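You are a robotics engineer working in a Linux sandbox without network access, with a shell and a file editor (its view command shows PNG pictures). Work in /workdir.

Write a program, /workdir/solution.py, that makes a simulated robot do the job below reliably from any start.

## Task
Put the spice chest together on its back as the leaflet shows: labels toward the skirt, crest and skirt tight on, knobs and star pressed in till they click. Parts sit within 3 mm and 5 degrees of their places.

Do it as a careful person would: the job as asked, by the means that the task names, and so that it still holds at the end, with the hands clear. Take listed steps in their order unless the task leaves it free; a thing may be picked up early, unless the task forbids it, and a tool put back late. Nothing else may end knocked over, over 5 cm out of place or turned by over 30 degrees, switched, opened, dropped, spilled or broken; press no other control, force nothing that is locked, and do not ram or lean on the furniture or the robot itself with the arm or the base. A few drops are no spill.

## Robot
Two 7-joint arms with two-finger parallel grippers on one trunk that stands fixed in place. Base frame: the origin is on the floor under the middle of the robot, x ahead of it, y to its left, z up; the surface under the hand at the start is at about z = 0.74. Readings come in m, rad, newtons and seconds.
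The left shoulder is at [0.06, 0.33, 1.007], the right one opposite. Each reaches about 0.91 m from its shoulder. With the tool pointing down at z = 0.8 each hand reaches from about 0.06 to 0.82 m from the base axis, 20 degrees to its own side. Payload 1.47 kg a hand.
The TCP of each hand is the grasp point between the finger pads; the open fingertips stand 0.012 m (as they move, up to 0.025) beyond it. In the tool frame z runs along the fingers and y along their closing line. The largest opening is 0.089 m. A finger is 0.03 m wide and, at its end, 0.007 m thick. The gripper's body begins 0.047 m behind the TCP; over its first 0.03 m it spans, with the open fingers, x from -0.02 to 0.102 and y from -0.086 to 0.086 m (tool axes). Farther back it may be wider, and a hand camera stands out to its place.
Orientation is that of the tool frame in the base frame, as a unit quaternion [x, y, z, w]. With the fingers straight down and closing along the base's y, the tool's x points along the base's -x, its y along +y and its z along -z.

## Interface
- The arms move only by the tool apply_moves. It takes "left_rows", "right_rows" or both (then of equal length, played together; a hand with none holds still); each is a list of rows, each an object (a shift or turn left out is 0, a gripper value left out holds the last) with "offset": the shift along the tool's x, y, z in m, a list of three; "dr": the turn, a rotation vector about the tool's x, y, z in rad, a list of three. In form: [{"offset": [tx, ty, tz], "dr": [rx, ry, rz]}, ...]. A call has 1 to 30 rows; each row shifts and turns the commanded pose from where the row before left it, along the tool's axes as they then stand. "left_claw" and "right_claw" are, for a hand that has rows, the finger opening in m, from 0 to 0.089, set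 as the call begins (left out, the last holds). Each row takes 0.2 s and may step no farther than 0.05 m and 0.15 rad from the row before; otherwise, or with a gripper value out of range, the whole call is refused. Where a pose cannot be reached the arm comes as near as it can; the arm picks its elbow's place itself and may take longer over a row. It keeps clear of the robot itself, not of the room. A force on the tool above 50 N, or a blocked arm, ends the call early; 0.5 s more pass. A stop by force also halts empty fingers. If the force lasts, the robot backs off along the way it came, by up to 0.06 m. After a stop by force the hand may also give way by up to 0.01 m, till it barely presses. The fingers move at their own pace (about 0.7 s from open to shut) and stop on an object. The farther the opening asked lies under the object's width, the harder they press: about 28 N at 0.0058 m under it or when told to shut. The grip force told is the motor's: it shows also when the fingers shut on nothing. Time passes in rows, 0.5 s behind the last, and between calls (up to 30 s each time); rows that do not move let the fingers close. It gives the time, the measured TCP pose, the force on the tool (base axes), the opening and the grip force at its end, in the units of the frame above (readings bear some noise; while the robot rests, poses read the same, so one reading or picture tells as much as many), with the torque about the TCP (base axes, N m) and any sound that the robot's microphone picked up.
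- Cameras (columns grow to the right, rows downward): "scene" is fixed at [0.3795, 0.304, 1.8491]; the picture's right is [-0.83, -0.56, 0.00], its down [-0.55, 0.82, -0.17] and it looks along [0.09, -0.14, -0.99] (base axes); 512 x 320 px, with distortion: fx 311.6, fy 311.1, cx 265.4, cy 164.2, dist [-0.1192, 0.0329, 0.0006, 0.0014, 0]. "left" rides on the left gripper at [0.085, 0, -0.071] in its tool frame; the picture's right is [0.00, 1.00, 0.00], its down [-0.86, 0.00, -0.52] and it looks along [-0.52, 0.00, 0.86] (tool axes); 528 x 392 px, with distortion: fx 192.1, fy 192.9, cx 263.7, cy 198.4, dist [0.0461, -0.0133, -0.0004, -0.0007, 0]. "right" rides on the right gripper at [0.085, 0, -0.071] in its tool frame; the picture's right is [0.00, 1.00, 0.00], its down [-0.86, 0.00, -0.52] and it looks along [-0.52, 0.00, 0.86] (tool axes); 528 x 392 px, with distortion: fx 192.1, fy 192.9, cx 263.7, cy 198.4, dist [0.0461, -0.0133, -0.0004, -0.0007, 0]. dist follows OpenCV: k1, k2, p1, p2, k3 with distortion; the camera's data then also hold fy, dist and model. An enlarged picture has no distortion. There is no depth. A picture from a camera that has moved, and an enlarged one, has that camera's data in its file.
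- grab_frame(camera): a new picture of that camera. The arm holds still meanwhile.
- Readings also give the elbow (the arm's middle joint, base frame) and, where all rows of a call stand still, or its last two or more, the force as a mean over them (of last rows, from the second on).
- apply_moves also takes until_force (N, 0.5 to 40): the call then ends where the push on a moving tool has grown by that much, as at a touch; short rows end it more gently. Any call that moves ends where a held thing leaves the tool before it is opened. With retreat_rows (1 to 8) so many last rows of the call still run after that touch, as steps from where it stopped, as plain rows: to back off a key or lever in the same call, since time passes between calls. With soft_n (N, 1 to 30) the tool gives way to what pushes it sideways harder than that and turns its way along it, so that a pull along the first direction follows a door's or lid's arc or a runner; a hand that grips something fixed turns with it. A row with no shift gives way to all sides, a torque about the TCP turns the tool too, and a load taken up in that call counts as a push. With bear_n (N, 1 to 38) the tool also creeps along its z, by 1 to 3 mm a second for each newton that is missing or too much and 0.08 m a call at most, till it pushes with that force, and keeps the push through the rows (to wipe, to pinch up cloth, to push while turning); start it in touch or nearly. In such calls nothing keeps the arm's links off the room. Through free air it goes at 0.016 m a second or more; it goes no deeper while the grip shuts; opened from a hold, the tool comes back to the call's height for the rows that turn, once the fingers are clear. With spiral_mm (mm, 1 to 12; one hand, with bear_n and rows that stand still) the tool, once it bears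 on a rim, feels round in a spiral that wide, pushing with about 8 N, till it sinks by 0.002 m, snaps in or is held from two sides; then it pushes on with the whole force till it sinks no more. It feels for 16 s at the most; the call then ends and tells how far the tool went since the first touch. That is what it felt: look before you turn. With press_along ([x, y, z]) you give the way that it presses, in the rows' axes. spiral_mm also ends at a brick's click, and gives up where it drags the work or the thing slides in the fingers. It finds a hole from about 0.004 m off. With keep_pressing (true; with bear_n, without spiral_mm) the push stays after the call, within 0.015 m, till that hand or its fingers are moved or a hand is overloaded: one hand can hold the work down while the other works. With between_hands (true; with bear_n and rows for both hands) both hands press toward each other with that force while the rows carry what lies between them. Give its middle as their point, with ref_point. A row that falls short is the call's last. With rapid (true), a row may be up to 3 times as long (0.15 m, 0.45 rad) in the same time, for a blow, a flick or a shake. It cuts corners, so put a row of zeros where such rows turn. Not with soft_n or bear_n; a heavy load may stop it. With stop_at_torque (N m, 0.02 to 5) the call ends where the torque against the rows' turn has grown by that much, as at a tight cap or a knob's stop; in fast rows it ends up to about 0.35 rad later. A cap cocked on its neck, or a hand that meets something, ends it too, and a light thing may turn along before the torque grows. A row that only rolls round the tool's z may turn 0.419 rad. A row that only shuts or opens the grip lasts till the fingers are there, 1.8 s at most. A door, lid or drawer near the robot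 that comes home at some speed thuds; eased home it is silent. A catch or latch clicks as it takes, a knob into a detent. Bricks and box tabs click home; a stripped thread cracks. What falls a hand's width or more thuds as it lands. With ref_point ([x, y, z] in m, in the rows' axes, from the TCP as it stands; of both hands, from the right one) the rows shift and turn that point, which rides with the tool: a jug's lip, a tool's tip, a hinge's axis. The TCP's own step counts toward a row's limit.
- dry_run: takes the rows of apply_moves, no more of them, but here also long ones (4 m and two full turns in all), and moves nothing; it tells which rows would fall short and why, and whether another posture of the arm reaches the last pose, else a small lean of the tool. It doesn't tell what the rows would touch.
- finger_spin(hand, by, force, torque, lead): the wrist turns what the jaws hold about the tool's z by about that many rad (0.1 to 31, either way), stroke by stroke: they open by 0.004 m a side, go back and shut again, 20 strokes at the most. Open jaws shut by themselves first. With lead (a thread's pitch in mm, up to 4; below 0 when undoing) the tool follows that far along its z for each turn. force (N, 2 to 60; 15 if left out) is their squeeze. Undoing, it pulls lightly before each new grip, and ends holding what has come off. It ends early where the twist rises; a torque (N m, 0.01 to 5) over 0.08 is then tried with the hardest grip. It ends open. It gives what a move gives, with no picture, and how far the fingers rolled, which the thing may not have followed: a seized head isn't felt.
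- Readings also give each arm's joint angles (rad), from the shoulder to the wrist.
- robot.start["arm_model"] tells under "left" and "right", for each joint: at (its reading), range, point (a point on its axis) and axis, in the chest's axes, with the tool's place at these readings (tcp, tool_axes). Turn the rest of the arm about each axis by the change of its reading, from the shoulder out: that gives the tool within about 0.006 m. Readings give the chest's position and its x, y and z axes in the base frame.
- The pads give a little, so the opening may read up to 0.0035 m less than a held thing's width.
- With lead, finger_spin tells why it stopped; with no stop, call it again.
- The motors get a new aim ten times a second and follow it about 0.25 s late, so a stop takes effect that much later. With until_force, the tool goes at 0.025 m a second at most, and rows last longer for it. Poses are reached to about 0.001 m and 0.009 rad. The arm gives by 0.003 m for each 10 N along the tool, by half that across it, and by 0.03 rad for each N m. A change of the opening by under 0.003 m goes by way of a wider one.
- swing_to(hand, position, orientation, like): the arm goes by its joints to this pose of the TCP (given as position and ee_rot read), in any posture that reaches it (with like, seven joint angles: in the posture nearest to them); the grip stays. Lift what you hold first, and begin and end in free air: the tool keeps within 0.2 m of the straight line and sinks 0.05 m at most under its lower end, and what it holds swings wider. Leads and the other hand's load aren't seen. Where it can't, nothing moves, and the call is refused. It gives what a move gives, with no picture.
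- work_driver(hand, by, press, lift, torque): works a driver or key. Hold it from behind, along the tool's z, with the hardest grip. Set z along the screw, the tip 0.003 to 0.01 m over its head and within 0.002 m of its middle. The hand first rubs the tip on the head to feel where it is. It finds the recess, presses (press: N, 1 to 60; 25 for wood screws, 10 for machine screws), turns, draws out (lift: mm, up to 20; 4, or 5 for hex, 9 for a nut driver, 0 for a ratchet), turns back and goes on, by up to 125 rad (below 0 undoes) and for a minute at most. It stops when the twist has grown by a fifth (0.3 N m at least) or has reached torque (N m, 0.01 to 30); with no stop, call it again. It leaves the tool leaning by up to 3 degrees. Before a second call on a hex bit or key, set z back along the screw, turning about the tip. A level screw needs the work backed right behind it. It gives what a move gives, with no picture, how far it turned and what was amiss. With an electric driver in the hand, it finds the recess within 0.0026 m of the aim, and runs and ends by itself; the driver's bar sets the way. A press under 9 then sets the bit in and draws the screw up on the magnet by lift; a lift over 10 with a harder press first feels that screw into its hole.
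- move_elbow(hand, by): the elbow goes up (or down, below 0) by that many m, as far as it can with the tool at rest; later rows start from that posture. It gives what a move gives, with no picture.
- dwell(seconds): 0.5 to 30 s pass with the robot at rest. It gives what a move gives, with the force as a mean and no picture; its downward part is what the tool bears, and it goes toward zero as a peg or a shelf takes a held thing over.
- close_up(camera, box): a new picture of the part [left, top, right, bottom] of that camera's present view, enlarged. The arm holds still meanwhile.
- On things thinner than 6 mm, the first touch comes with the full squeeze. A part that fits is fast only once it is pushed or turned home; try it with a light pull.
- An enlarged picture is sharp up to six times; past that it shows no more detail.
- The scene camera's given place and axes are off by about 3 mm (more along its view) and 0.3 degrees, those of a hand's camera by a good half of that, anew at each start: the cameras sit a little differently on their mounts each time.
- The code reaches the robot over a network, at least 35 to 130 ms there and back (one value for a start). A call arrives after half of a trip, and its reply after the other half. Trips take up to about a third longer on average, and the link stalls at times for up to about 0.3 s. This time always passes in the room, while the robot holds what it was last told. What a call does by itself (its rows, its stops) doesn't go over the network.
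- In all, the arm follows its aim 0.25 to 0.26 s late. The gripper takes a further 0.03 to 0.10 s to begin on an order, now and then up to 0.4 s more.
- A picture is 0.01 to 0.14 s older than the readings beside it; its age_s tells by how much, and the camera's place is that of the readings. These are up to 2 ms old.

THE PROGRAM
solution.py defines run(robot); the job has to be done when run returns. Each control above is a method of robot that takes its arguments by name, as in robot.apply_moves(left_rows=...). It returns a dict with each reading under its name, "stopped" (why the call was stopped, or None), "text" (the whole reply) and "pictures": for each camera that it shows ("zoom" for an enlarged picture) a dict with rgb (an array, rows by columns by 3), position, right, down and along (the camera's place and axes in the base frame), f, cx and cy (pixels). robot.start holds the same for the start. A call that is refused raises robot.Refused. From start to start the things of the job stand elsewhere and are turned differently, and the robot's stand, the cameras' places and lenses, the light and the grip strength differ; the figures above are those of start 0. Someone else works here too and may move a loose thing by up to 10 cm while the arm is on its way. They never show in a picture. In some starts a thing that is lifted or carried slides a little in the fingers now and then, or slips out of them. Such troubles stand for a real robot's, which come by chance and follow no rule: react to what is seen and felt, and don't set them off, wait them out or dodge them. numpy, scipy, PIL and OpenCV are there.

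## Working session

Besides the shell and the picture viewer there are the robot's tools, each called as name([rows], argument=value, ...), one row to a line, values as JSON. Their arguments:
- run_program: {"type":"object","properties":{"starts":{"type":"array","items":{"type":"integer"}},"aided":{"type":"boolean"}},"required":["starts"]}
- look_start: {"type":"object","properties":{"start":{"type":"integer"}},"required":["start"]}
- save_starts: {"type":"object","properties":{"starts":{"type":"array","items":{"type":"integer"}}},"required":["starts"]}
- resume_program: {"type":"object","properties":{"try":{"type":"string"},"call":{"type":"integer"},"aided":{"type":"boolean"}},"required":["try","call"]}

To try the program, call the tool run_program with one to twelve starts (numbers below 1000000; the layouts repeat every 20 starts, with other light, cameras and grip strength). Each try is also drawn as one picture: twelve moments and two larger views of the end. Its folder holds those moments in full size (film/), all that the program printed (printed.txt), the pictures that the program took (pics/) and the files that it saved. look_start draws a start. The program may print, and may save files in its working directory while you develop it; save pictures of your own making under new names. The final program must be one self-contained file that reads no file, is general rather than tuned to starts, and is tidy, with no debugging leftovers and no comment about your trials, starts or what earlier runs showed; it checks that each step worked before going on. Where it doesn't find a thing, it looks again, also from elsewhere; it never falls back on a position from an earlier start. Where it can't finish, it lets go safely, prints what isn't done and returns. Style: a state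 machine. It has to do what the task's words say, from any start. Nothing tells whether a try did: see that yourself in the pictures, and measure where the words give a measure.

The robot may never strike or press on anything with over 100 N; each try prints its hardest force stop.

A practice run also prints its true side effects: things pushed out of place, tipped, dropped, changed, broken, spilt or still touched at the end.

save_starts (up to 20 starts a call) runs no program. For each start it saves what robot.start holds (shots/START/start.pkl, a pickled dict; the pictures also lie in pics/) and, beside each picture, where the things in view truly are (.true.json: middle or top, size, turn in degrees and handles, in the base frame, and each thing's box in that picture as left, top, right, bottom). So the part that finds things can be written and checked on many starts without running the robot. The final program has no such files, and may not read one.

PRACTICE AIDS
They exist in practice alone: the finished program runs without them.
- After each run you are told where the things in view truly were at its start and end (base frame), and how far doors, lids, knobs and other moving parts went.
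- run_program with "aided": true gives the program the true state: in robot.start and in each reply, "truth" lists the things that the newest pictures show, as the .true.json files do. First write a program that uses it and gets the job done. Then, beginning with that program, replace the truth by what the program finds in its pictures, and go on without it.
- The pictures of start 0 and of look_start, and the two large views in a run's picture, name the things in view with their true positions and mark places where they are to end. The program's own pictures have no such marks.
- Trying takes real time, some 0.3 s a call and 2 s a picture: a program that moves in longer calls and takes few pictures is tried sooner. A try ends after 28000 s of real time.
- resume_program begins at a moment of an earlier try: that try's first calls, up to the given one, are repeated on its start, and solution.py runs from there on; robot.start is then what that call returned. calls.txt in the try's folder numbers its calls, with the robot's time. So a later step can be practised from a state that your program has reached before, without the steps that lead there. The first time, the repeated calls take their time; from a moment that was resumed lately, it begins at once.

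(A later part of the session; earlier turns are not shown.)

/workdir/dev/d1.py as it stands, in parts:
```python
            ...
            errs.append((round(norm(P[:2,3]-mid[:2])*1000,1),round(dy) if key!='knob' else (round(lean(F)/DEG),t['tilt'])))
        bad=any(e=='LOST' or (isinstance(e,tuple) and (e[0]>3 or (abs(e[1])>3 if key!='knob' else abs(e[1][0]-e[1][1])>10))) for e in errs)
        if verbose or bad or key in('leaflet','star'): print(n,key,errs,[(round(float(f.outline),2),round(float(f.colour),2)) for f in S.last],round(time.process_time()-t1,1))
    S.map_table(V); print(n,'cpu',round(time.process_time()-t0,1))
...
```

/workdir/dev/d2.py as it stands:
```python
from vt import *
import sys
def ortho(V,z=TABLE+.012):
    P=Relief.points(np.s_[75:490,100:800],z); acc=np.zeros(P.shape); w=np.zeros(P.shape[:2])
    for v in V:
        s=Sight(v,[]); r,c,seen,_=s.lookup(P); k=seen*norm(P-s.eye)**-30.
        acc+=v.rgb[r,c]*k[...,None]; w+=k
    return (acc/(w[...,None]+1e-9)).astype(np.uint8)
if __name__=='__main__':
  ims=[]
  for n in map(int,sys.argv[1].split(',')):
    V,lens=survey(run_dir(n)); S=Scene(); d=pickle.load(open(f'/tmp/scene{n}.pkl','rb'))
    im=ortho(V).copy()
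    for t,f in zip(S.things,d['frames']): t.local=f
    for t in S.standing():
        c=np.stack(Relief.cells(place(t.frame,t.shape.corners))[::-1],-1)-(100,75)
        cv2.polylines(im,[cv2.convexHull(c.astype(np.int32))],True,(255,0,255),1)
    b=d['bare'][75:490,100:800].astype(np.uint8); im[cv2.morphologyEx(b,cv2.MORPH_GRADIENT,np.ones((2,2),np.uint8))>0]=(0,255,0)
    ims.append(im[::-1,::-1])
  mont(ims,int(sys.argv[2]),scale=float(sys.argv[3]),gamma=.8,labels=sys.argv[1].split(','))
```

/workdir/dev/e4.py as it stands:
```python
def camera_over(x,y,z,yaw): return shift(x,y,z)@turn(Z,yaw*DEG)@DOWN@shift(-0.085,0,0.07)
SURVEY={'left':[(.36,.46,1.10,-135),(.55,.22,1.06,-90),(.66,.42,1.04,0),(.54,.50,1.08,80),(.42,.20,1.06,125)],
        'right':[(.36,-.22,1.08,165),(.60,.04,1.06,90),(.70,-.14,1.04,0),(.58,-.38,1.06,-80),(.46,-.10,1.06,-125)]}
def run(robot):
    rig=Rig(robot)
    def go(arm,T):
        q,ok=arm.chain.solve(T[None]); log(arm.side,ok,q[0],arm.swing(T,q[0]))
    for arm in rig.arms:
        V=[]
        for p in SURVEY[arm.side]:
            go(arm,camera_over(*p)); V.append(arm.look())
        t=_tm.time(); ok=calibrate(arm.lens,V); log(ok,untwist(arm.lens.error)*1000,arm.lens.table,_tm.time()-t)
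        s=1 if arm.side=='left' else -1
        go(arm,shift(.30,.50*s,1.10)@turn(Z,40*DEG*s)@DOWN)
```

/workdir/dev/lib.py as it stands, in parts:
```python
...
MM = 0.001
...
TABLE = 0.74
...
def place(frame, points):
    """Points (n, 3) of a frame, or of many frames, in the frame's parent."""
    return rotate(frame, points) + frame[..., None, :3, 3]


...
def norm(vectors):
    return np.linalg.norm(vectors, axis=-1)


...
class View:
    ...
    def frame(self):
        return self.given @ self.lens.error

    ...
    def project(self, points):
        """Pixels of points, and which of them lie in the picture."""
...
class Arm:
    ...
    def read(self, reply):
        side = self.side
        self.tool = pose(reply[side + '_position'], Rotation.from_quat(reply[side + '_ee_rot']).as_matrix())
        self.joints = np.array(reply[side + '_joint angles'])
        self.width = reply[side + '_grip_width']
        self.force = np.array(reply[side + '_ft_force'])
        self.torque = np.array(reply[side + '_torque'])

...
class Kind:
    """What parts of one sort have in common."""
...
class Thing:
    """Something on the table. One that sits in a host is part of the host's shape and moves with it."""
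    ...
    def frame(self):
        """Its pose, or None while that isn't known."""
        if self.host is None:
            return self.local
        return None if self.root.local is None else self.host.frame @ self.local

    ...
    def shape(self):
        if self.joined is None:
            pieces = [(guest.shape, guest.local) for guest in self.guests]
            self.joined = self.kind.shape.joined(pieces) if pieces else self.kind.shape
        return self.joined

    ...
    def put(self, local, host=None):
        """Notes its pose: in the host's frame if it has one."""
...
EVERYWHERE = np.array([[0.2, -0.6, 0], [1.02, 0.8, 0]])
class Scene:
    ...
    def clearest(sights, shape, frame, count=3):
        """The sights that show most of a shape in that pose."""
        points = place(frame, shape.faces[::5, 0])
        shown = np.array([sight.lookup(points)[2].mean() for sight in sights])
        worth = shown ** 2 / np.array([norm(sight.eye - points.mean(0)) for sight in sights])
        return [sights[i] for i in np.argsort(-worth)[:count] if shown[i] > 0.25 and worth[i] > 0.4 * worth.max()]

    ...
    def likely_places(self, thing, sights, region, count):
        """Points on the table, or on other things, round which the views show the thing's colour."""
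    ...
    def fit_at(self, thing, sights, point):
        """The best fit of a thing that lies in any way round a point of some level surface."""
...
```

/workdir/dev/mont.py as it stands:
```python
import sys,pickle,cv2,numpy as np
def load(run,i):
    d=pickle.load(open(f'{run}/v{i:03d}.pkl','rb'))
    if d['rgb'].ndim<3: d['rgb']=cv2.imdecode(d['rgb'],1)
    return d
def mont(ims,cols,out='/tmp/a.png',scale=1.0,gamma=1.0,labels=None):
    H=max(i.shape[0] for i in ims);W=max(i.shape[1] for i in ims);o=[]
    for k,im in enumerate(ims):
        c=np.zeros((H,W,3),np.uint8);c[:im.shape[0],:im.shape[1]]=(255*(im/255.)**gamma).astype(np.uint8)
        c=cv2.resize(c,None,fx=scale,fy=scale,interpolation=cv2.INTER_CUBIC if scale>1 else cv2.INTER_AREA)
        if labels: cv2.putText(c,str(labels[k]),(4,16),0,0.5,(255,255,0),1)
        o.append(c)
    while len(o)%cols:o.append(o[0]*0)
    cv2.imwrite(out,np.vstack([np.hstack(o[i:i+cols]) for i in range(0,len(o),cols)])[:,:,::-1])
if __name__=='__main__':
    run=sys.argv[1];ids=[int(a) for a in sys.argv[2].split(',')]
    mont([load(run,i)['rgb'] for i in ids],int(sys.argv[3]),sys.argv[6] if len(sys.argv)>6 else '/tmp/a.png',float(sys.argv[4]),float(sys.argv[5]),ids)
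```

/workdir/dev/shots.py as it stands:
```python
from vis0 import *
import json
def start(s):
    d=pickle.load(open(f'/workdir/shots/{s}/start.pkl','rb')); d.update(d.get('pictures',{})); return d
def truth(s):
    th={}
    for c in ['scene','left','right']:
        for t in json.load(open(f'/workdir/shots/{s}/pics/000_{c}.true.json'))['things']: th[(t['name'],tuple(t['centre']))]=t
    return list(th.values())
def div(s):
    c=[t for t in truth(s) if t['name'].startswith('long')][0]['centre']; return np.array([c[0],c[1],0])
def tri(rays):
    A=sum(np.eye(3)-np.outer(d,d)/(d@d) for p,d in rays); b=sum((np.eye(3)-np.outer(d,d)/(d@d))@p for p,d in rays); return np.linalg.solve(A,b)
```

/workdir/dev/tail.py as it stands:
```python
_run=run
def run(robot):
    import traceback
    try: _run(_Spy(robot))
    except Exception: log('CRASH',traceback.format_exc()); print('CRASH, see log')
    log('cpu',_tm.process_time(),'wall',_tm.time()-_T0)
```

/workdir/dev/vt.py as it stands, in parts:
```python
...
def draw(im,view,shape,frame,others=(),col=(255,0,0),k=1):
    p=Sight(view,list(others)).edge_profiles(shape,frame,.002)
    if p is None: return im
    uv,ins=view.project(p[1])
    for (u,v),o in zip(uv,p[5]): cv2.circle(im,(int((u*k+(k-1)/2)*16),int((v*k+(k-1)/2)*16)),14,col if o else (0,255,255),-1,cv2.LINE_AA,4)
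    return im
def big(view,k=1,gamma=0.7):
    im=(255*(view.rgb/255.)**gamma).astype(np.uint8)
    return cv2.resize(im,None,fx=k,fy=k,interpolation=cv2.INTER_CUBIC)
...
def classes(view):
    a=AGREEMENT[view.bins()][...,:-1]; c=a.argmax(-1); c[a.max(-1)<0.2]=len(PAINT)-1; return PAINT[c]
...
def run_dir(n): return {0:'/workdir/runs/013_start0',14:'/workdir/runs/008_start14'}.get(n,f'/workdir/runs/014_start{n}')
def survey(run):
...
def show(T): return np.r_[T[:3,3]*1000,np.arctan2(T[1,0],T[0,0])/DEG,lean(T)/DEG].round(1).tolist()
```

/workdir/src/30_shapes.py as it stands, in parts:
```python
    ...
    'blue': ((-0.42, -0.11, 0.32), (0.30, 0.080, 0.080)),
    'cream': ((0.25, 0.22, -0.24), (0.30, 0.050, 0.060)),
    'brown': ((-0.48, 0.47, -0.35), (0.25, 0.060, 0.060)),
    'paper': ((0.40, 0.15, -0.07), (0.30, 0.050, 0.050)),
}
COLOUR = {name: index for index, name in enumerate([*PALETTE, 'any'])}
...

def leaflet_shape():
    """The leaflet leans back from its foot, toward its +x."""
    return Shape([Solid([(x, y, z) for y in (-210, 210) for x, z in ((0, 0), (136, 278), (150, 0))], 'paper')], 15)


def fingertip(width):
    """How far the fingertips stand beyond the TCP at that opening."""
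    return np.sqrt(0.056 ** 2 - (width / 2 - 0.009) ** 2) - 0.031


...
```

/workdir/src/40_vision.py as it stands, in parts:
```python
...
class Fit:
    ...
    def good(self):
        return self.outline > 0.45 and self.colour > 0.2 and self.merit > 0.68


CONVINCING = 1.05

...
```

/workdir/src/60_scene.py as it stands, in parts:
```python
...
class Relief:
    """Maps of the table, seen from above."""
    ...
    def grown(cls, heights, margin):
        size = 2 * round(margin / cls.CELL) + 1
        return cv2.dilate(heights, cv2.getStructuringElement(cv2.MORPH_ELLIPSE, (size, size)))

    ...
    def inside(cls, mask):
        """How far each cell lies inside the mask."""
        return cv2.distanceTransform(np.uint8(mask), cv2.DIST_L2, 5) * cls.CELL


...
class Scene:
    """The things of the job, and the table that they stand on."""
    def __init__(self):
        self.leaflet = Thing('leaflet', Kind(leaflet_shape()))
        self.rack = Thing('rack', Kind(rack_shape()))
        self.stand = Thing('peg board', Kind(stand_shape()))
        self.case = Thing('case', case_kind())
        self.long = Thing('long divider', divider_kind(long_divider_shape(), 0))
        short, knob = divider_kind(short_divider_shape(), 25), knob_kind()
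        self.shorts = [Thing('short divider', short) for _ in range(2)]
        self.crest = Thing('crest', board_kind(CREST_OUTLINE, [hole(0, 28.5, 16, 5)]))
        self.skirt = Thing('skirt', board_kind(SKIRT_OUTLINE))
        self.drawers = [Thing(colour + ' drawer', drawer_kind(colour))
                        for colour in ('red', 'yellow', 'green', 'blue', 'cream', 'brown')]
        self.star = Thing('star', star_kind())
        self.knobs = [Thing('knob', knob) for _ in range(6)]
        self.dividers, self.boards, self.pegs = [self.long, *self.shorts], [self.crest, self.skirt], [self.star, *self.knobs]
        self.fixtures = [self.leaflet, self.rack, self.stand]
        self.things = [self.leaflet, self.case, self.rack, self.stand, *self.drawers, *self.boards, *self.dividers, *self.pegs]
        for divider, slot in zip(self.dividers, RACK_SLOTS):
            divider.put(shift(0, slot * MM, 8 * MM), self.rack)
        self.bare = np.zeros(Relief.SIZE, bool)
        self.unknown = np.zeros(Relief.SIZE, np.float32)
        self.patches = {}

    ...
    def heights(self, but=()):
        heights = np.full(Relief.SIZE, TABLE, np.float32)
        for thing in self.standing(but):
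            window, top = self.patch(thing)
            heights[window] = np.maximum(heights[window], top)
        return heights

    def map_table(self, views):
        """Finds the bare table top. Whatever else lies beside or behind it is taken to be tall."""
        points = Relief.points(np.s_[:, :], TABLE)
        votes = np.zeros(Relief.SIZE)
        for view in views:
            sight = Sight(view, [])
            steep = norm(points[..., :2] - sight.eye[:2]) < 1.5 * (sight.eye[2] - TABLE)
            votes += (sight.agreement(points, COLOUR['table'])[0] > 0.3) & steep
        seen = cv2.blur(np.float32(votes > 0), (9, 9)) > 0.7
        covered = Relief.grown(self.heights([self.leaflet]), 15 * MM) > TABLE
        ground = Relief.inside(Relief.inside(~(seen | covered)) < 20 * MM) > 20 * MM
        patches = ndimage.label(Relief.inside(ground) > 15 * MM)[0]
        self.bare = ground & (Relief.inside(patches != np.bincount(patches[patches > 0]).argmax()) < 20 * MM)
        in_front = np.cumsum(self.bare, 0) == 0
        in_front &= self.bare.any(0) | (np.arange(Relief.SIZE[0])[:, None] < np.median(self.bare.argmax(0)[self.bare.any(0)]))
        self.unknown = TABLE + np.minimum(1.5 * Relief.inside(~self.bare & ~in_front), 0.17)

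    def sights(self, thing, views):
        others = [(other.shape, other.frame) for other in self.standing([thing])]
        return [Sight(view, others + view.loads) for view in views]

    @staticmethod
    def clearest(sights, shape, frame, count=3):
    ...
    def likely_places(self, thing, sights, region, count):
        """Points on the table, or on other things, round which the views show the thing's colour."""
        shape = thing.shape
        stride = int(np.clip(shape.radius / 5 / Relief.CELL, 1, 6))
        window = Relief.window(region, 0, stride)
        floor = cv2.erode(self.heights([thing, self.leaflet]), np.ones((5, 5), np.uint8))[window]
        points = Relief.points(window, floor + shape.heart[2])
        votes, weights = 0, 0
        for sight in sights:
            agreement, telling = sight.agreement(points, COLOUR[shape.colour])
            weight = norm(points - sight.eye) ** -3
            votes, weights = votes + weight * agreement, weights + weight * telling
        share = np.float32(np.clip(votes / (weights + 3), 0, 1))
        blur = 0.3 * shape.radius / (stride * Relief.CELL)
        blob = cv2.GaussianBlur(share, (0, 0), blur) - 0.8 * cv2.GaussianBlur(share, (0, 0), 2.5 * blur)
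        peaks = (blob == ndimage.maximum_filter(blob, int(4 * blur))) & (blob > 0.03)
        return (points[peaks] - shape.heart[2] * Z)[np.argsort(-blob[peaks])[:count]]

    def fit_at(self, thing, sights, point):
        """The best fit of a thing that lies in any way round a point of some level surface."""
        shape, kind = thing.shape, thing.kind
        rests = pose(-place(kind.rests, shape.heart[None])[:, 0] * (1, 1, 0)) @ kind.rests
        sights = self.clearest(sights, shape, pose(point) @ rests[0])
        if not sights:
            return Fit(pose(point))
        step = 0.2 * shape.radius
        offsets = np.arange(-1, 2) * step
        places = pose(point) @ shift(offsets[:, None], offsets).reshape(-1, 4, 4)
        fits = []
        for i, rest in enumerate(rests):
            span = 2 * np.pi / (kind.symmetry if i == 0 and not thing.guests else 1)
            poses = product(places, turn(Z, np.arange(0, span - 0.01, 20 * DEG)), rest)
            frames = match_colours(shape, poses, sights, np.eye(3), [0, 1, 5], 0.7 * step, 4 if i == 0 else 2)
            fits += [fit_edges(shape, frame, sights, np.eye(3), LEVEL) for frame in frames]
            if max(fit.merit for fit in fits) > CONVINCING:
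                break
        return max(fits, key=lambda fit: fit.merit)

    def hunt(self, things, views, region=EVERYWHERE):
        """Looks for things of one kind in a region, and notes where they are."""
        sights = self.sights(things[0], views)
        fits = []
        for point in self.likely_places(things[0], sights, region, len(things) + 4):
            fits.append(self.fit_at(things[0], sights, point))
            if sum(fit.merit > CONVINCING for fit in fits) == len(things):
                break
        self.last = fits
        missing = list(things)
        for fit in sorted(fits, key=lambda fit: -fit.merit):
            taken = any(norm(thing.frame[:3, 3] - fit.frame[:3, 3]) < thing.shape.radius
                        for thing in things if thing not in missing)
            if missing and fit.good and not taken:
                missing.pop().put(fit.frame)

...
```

View /tmp/a.png

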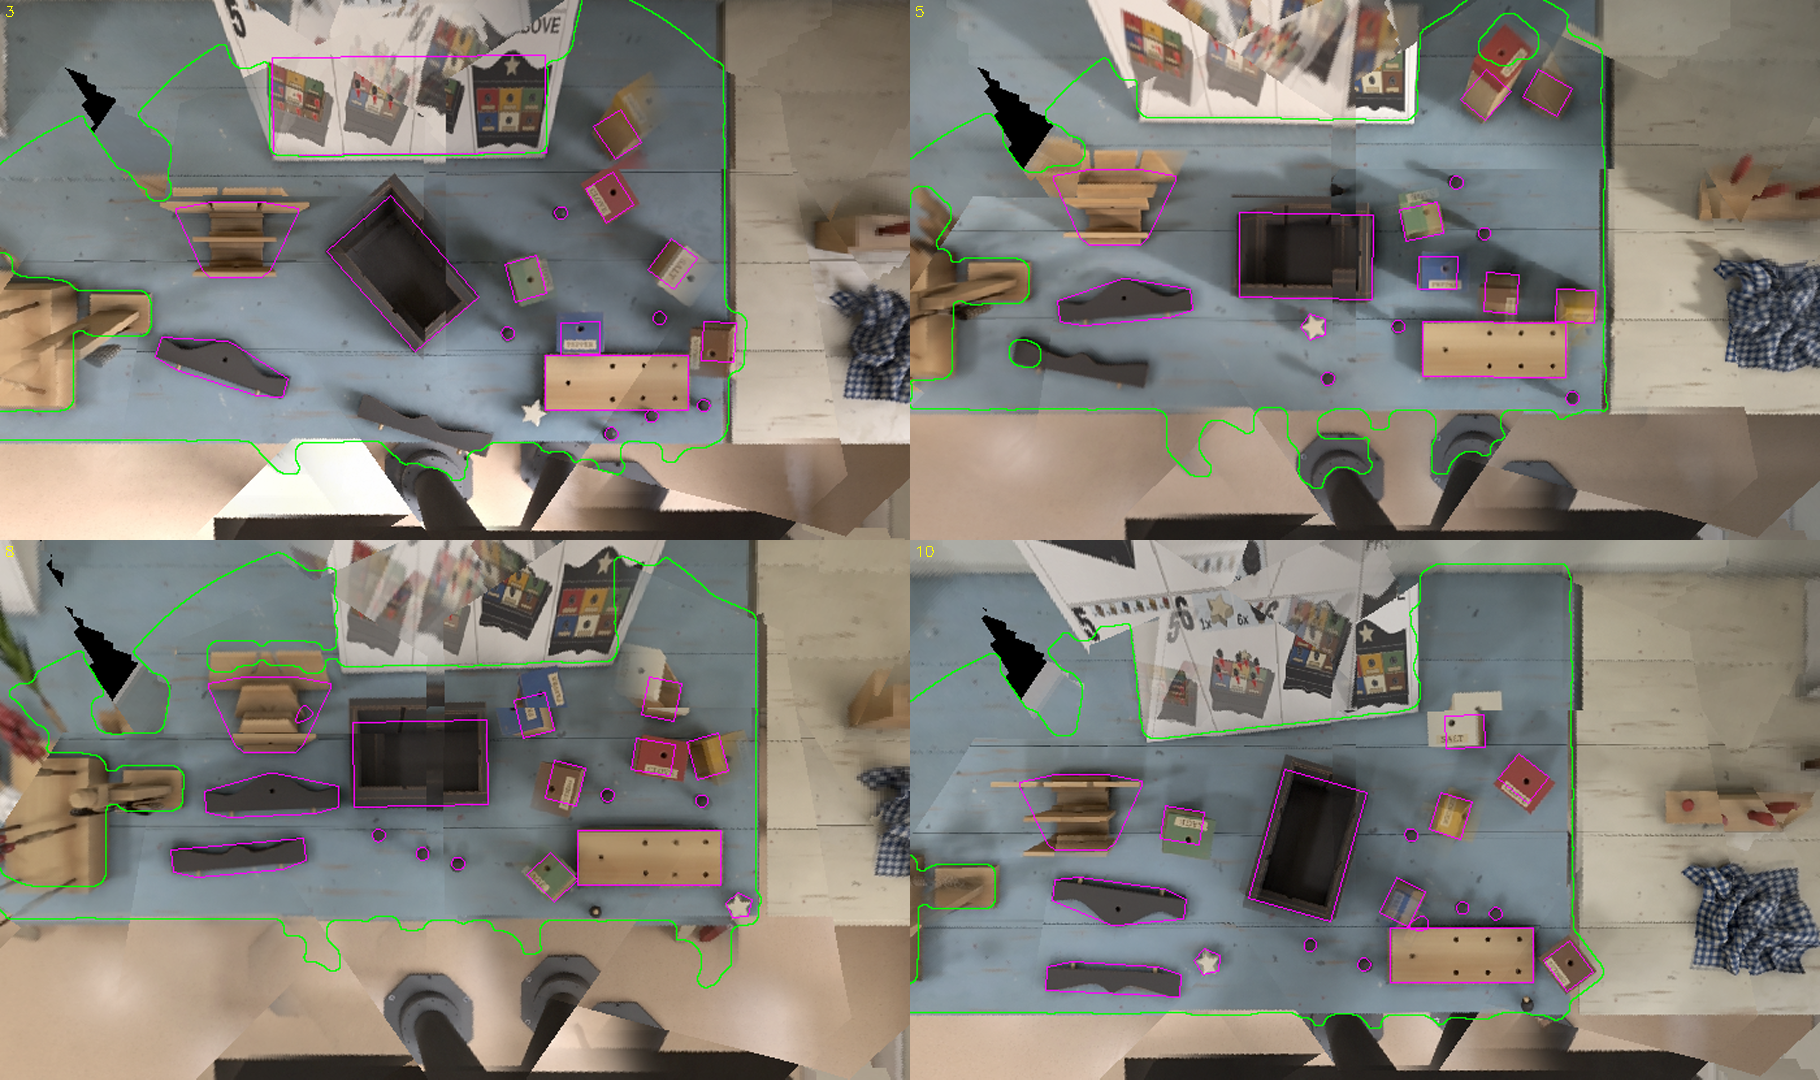

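```bash
cd /workdir; python - <<'E'
p='/workdir/src/60_scene.py'; s=open(p).read()
a=s.index('    def map_table'); b=s.index('    def sights')
s=s[:a]+'''    def map_table(self, views):
        """Finds the bare table top. What stands behind it, like the leaflet, is taken to rise steeply."""
        points = Relief.points(np.s_[::2, ::2], TABLE)
        votes, voters = 0, 0
        for sight in self.sights(None, views):
            agreement, telling = sight.agreement(points, COLOUR['table'])
            weight = telling * norm(points - sight.eye) ** -4
            votes, voters = votes + weight * (agreement > 0.3), voters + weight
        seen = cv2.resize(cv2.blur(np.float32(votes > 0.55 * voters), (5, 5)), Relief.SIZE[::-1]) > 0.6
        covered = Relief.grown(self.heights(), 10 * MM) > TABLE
        ground = Relief.inside(Relief.inside(~(seen | covered)) < 25 * MM) > 25 * MM
        patches = ndimage.label(Relief.inside(ground) > 15 * MM)[0]
        self.bare = ground & (Relief.inside(patches != np.bincount(patches[patches > 0]).argmax()) < 25 * MM)
        outline = cv2.convexHull(cv2.findNonZero(np.uint8(self.bare)))
        self.off_table = Relief.inside(cv2.fillConvexPoly(np.ones(Relief.SIZE, np.uint8), outline, 0))
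        rows = np.arange(Relief.SIZE[0])[:, None]
        behind = np.maximum.accumulate(np.where(Relief.inside(self.bare) > 0, rows, -1))
        rise = np.maximum(2.1 * (rows - behind) * Relief.CELL * (behind >= 0), 0.4 * Relief.inside(~self.bare))
        front = np.median(self.bare.argmax(0)[self.bare.any(0)])
        self.unknown = np.float32(TABLE + np.minimum(rise, 0.28) * (rows > front))

'''+s[b:]
s=s.replace("        self.leaflet = Thing('leaflet', Kind(leaflet_shape()))\n","").replace("[self.leaflet, self.rack, self.stand]","[self.rack, self.stand]").replace("[self.leaflet, self.case,","[self.case,").replace("[thing, self.leaflet]","[thing]")
s=s.replace('''        self.bare = np.zeros(Relief.SIZE, bool)
        self.unknown = np.zeros(Relief.SIZE, np.float32)
''','''        self.bare = self.off_table = self.unknown = None
''')
s=s.replace('''        peaks = (blob == ndimage.maximum_filter(blob, int(4 * blur))) & (blob > 0.03)
''','''        blob *= np.interp(self.off_table[window], (0.005, 0.03, 0.15), (1, 0.25, 0))
        peaks = (blob == ndimage.maximum_filter(blob, int(4 * blur))) & (blob > 0.02)
''')
s=s.replace("len(things) + 4)","len(things) + 7)")
open(p,'w').write(s)
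p='/workdir/src/30_shapes.py'; s=open(p).read()
a=s.index('def leaflet_shape'); b=s.index('def fingertip'); s=s[:a]+s[b:]
open(p,'w').write(s)
p='/workdir/src/40_vision.py'; s=open(p).read()
s=s.replace("self.outline > 0.45 and self.colour > 0.2 and self.merit > 0.68","self.outline > 0.55 and self.colour > 0.2 and self.merit > 0.78").replace("CONVINCING = 1.05","CONVINCING = 0.97")
open(p,'w').write(s)
p='/workdir/dev/d1.py'; s=open(p).read()
s=s.replace("S=Scene(); ","S=Scene(); S.map_table(V)").replace("abs(e[1][0]-e[1][1])>10","abs(e[1][0]-e[1][1])>10").replace("(e[0]>3 or","(3<e[0]<(30 if key=='knob' else 1e9) or").replace("key in('leaflet','star')","sum(f.good for f in S.last)!=len(g)")
open(p,'w').write(s)
E
python dev/build.py dbg.py e4.py tail.py; cd dev; export OMP_NUM_THREADS=1 OPENBLAS_NUM_THREADS=1; (python d1.py 0,1,2,3,4,5 > /tmp/o1 2>&1 & python d1.py 6,7,8,9,10,14 > /tmp/o2 2>&1; wait); cat /tmp/o1 /tmp/o2 | sed 's/np.float64//g; s/[()]//g' | cut -c1-330;  python d2.py 3,5,8,10,0,7 3 0.9
```

```text
0 cpu 10.0
1 cpu 8.4
2 cpu 9.4
3 star ['LOST'] [0.19, 0.9, 0.19, 0.7, 0.18, 0.81, 0.16, 0.62, 0.26, -0.18, 0.32, 0.44, 0.2, 0.87, 0.18, 0.77] 5.3
3 cpu 19.1
4 knob [125.2, 137, 0, 115.9, 0, 0, 0.9, 0, 0, 0.8, 0, 0, 0.1, 0, 0, 0.5, 0, 0] [0.85, 0.68, 0.82, 0.74, 0.79, 0.71, 0.78, 0.74, 0.73, 0.7, 0.26, 0.86, 0.46, 0.84, 0.4, 0.88, 0.51, 0.66, 0.27, 0.83, 0.43, 0.61, 0.64, 0.85] 4.0
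4 cpu 20.3
5 knob [147.6, 137, 0, 0.9, 0, 0, 290.1, 0, 0, 1.1, 0, 0, 1.4, 0, 0, 88.9, 0, 0] [0.84, 0.88, 0.86, 0.9, 0.85, 0.86, 0.76, 0.62, 0.8, 0.77, 0.44, 0.86, 0.36, 0.85, 0.3, 0.84, 0.7, 0.7] 2.4
5 cpu 9.2
6 knob [0.2, 0, 0, 59.2, 0, 0, 0.2, 0, 0, 0.4, 72, 90, 1.2, 0, 0, 0.6, 0, 0] [0.74, 0.77, 0.91, 0.75, 0.78, 0.64, 0.75, 0.83, 0.76, 0.73, 0.76, 0.77] 1.5
6 cpu 13.3
7 cpu 27.0
8 knob ['LOST', 1.2, 0, 0, 1.2, 0, 0, 0.6, 0, 0, 146.1, 0, 0, 0.9, 0, 0] [0.85, 0.86, 0.88, 0.9, 0.83, 0.73, 0.88, 0.87, 0.86, 0.78, 0.48, 0.61, 0.35, 0.91, 0.36, 0.93, 0.5, 0.64, 0.42, 0.52, 0.26, 0.74, 0.39, 0.64, 0.42, 0.67] 4.8
8 cpu 17.3
9 cpu 9.1
10 knob ['LOST', 0.3, 0, 0, 0.2, 0, 0, 137.2, 0, 0, 0.4, 0, 0, 51.9, 0, 0] [0.88, 0.87, 0.88, 0.85, 0.88, 0.85, 0.85, 0.9, 0.89, 0.91, 0.4, 0.85, 0.44, 0.57, 0.51, 0.41, 0.48, 0.59, 0.42, 0.38, 0.48, 0.83, 0.47, 0.82, 0.5, 0.79] 3.5
10 cpu 15.7
14 cpu 9.2
```

View /tmp/a.png

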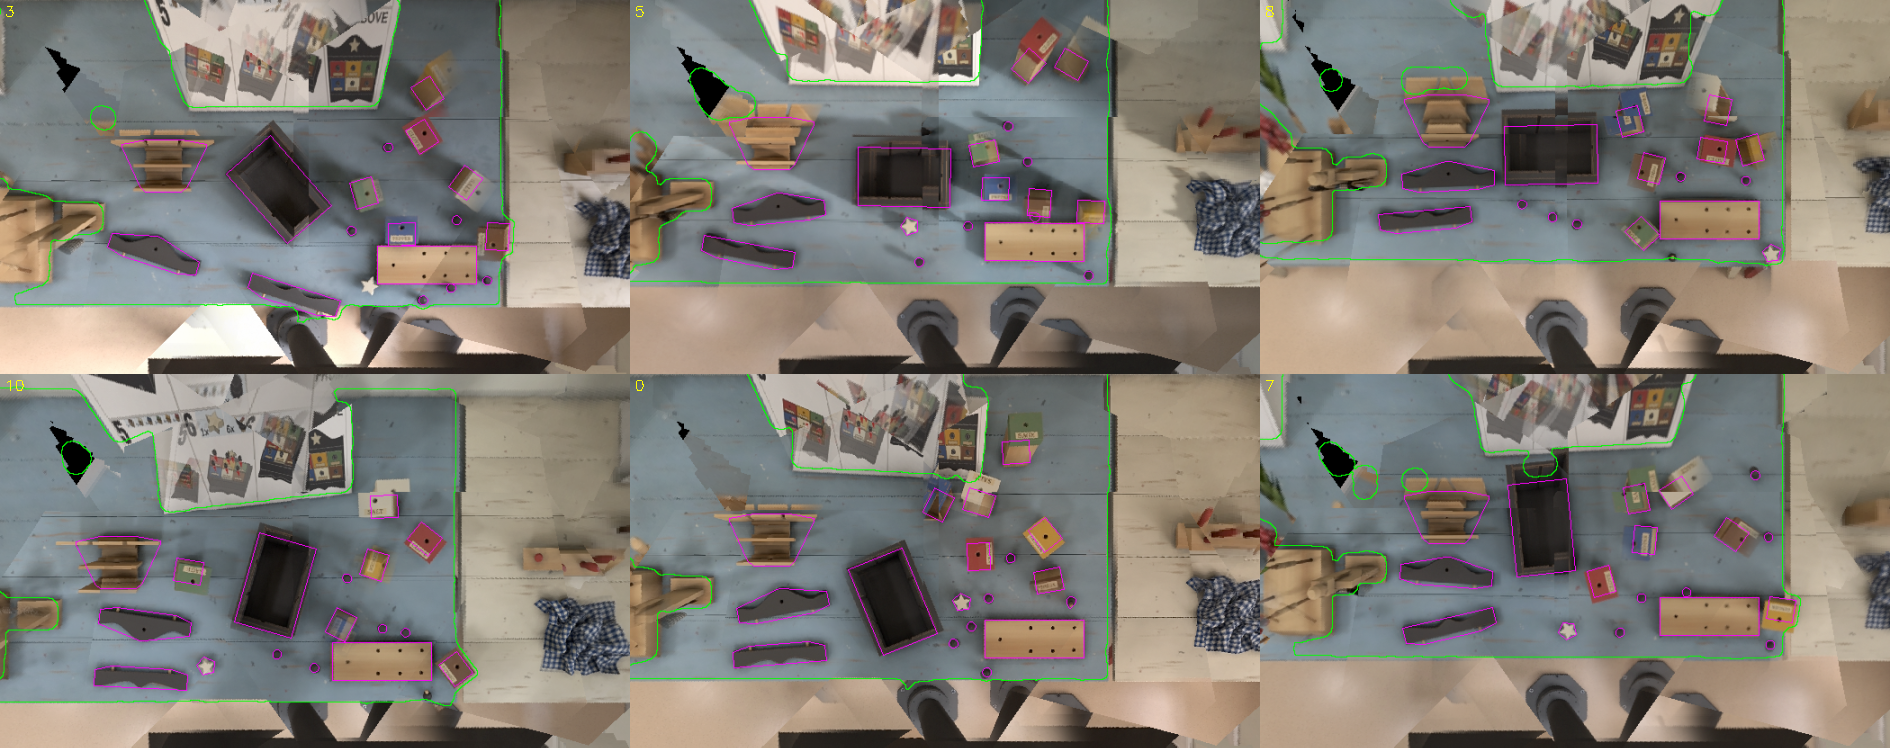

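```bash
cd /workdir/dev; cat > d3.py <<'E'
from vt import *
def scene_of(n):
    V,lens=survey(run_dir(n)); S=Scene(); d=pickle.load(open(f'/tmp/scene{n}.pkl','rb'))
    for t,f in zip(S.things,d['frames']): t.local=f
    S.map_table(V); return S,V
if __name__=='__main__':
  ims=[]
  for n,what,xy in ((3,'star',(.385,-.03)),(10,'knob',(.31,-.145)),(8,'knob',(.455,-.118)),(5,'knob',(.735,.143)),(5,'knob',None),(4,'knob',None)):
    S,V=scene_of(n); th=S.star if what=='star' else S.knobs[0]
    if xy is None: xy=th.frame[:2,3]
    th.put(None); sights=S.sights(th,V)
    P=S.likely_places(th,sights,EVERYWHERE,40); d=norm(P[:,:2]-xy); print(n,what,'rank',d.argmin(),'of',len(P),d.min().round(3),P[d.argmin()].round(3))
    f=S.fit_at(th,sights,P[d.argmin()] if d.min()<.03 else np.r_[xy,TABLE]); print(show(f.frame),f.outline,f.colour)
    cl=S.clearest(sights,th.shape,f.frame)
    for k in range(3):
        if k>=len(cl): ims+= [np.zeros((200,200,3),np.uint8)]*2; continue
        v=cl[k].view; u,w=v.project(f.frame[None,:3,3])[0][0].astype(int)
        for im in draw(big(v,4),v,th.shape,f.frame,k=4),cv2.resize(classes(v),None,fx=4,fy=4,interpolation=0):
            ims.append(np.pad(im,((100,100),(100,100),(0,0)))[4*w:4*w+200,4*u:4*u+200])
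  mont(ims,12,scale=.8)
E
python d3.py
```

```text
3 star rank 21 of 40 0.018 [ 0.4  -0.02  0.74]
[394.1, -23.5, 740.0, 36.3, 0.0] 0.7937021932207189 0.02803447488084773
10 knob rank 20 of 40 0.005 [ 0.314 -0.148  0.74 ]
[326.7, -151.4, 764.5, -93.9, 137.0] 0.828220839833506 0.569511043114394
8 knob rank 27 of 40 0.007 [ 0.462 -0.116  0.74 ]
[456.8, -117.5, 768.0, -100.8, 180.0] 0.7002161392311109 0.6134654354636432
5 knob rank 10 of 40 0.003 [0.738 0.142 0.74 ]
[736.0, 143.9, 740.0, -8.0, 0.0] 0.8201655468139109 0.5857436626562887
5 knob rank 3 of 40 0.02 [ 0.538 -0.102  0.74 ]
[554.1, -90.3, 764.6, -37.0, 137.0] 0.7010911109236162 0.6961933893571448
4 knob rank 7 of 40 0.02 [0.684 0.074 0.74 ]
[664.5, 76.0, 764.6, 93.4, 137.0] 0.6422628166861815 0.8548410676763686
```

View /tmp/a.png

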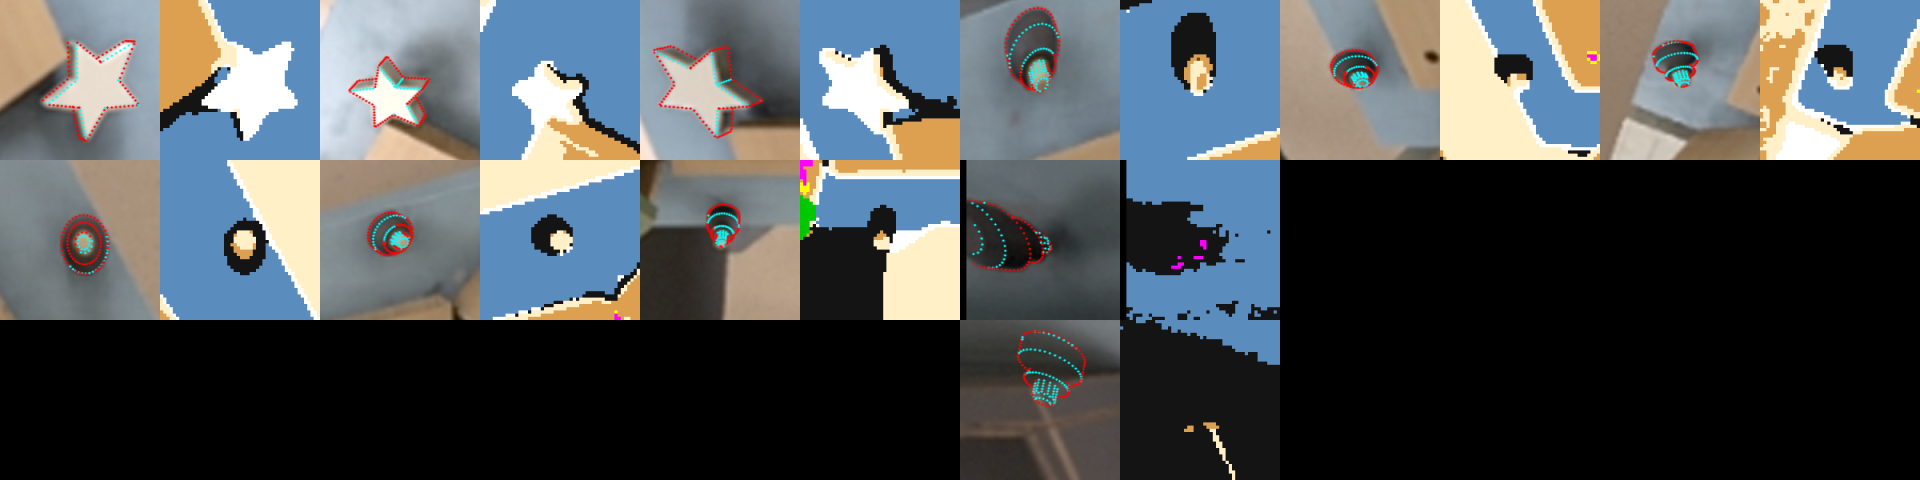

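```bash
cd /workdir; python - <<'E'
p='/workdir/src/60_scene.py'; s=open(p).read()
a=s.index('        points = Relief.points(window, floor + shape.heart[2])'); b=s.index('    def fit_at')
s=s[:a]+'''        blur, blobs = 0.3 * shape.radius / (stride * Relief.CELL), []
        for height in np.unique(place(thing.kind.rests, shape.heart[None])[:, 0, 2].round(2)):
            points = Relief.points(window, floor + height)
            votes, weights = 0, 0
            for sight in sights:
                agreement, telling = sight.agreement(points, COLOUR[shape.colour])
                weight = norm(points - sight.eye) ** -3
                votes, weights = votes + weight * agreement, weights + weight * telling
            share = np.float32(np.clip(votes / (weights + 10), 0, 1))
            blobs.append(cv2.GaussianBlur(share, (0, 0), blur) - cv2.GaussianBlur(share, (0, 0), 2.2 * blur))
        blob = np.max(blobs, 0) * np.interp(self.off_table[window], (0.015, 0.04, 0.15), (1, 0.3, 0))
        peaks = (blob == ndimage.maximum_filter(blob, int(5 * blur))) & (blob > 0.02)
        return Relief.points(window, floor)[peaks][np.argsort(-blob[peaks])[:count]]

'''+s[b:]
s=s.replace("len(things) + 7)","2 * len(things) + 6)")
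open(p,'w').write(s)
p='/workdir/src/30_shapes.py'; s=open(p).read()
s=s.replace("""    'paper': ((0.40, 0.15, -0.07), (0.30, 0.050, 0.050)),\n""","").replace("""'cream': ((0.25, 0.22, -0.24), (0.30, 0.050, 0.060))""","""'cream': ((0.30, 0.21, -0.20), (0.30, 0.050, 0.075))""")
open(p,'w').write(s)
E
python dev/build.py dbg.py e4.py tail.py; cd dev; export OMP_NUM_THREADS=1 OPENBLAS_NUM_THREADS=1; (python d1.py 0,1,2,3,4,5 > /tmp/o1 2>&1 & python d1.py 6,7,8,9,10,14 > /tmp/o2 2>&1; wait); cat /tmp/o1 /tmp/o2 | sed 's/np.float64//g; s/[()]//g' | cut -c1-330
```

```text
0 cpu 8.8
1 cream [0.6, -180] [0.73, 0.85] 0.3
1 cpu 8.9
2 cpu 8.7
3 cpu 18.7
4 knob [123.4, 90, 0, 115.9, 0, 0, 0.9, 0, 0, 0.8, 0, 0, 0.1, 0, 0, 0.5, 0, 0] [0.79, 0.71, 0.85, 0.68, 0.82, 0.75, 0.78, 0.74, 0.73, 0.7, 0.41, 0.86, 0.26, 0.85, 0.3, 0.67, 0.27, 0.81, 0.39, 0.26, 0.28, 0.41, 0.35, 0.76, 0.61, 0.86, 0.44, 0.82, 0.45, 0.56, 0.31, 0.82, 0.44, 0.72, 0.54, -0.09] 7.4
4 cpu 16.1
5 skirt [0.3, 0] [0.56, 0.71, 0.8, 0.87] 1.1
5 knob [122.9, 137, 0, 0.9, 0, 0, 290.1, 0, 0, 1.1, 0, 0, 1.4, 0, 0, 88.9, 0, 0] [0.76, 0.62, 0.84, 0.88, 0.86, 0.9, 0.85, 0.86, 0.8, 0.78, 0.57, 0.74, 0.4, 0.44, 0.29, 0.83, 0.32, 0.54, 0.55, 0.77, 0.34, 0.78, 0.35, 0.86, 0.42, 0.7, 0.25, 0.71, 0.46, 0.66, 0.41, 0.26, 0.45, -0.31, 0.42, 0.85] 7.5
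5 cpu 15.2
6 knob [0.2, 0, 0, 59.2, 0, 0, 0.2, 0, 0, 0.4, 72, 90, 1.2, 0, 0, 0.6, 0, 0] [0.74, 0.78, 0.91, 0.8, 0.78, 0.66, 0.77, 0.78, 0.75, 0.83, 0.78, 0.75] 1.7
6 cpu 15.6
7 knob [0.9, 0, 0, 0.2, 0, 0, 90.9, 0, 0, 0.9, 0, 0, 0.2, 0, 0, 0.6, 0, 0] [0.81, 0.69, 0.84, 0.71, 0.79, 0.78, 0.79, 0.89, 0.79, 0.56, 0.75, 0.51, 0.4, 0.33, 0.45, 0.48, 0.3, 0.7, 0.46, 0.61, 0.31, 0.46, 0.38, 0.59, 0.6, 0.69, 0.25, -0.04, 0.34, 0.14, 0.45, 0.34, 0.42, 0.6, 0.41, -0.03] 8.0
7 cpu 20.7
8 knob [180.0, 180, 0, 1.2, 0, 0, 1.2, 0, 0, 0.6, 0, 0, 146.1, 0, 0, 0.9, 0, 0] [0.85, 0.86, 0.86, 0.78, 0.83, 0.73, 0.88, 0.87, 0.88, 0.9, 0.42, 0.74, 0.43, 0.67, 0.71, 0.66] 3.0
8 cpu 9.7
9 cpu 8.2
10 cpu 9.2
14 cpu 12.6
```

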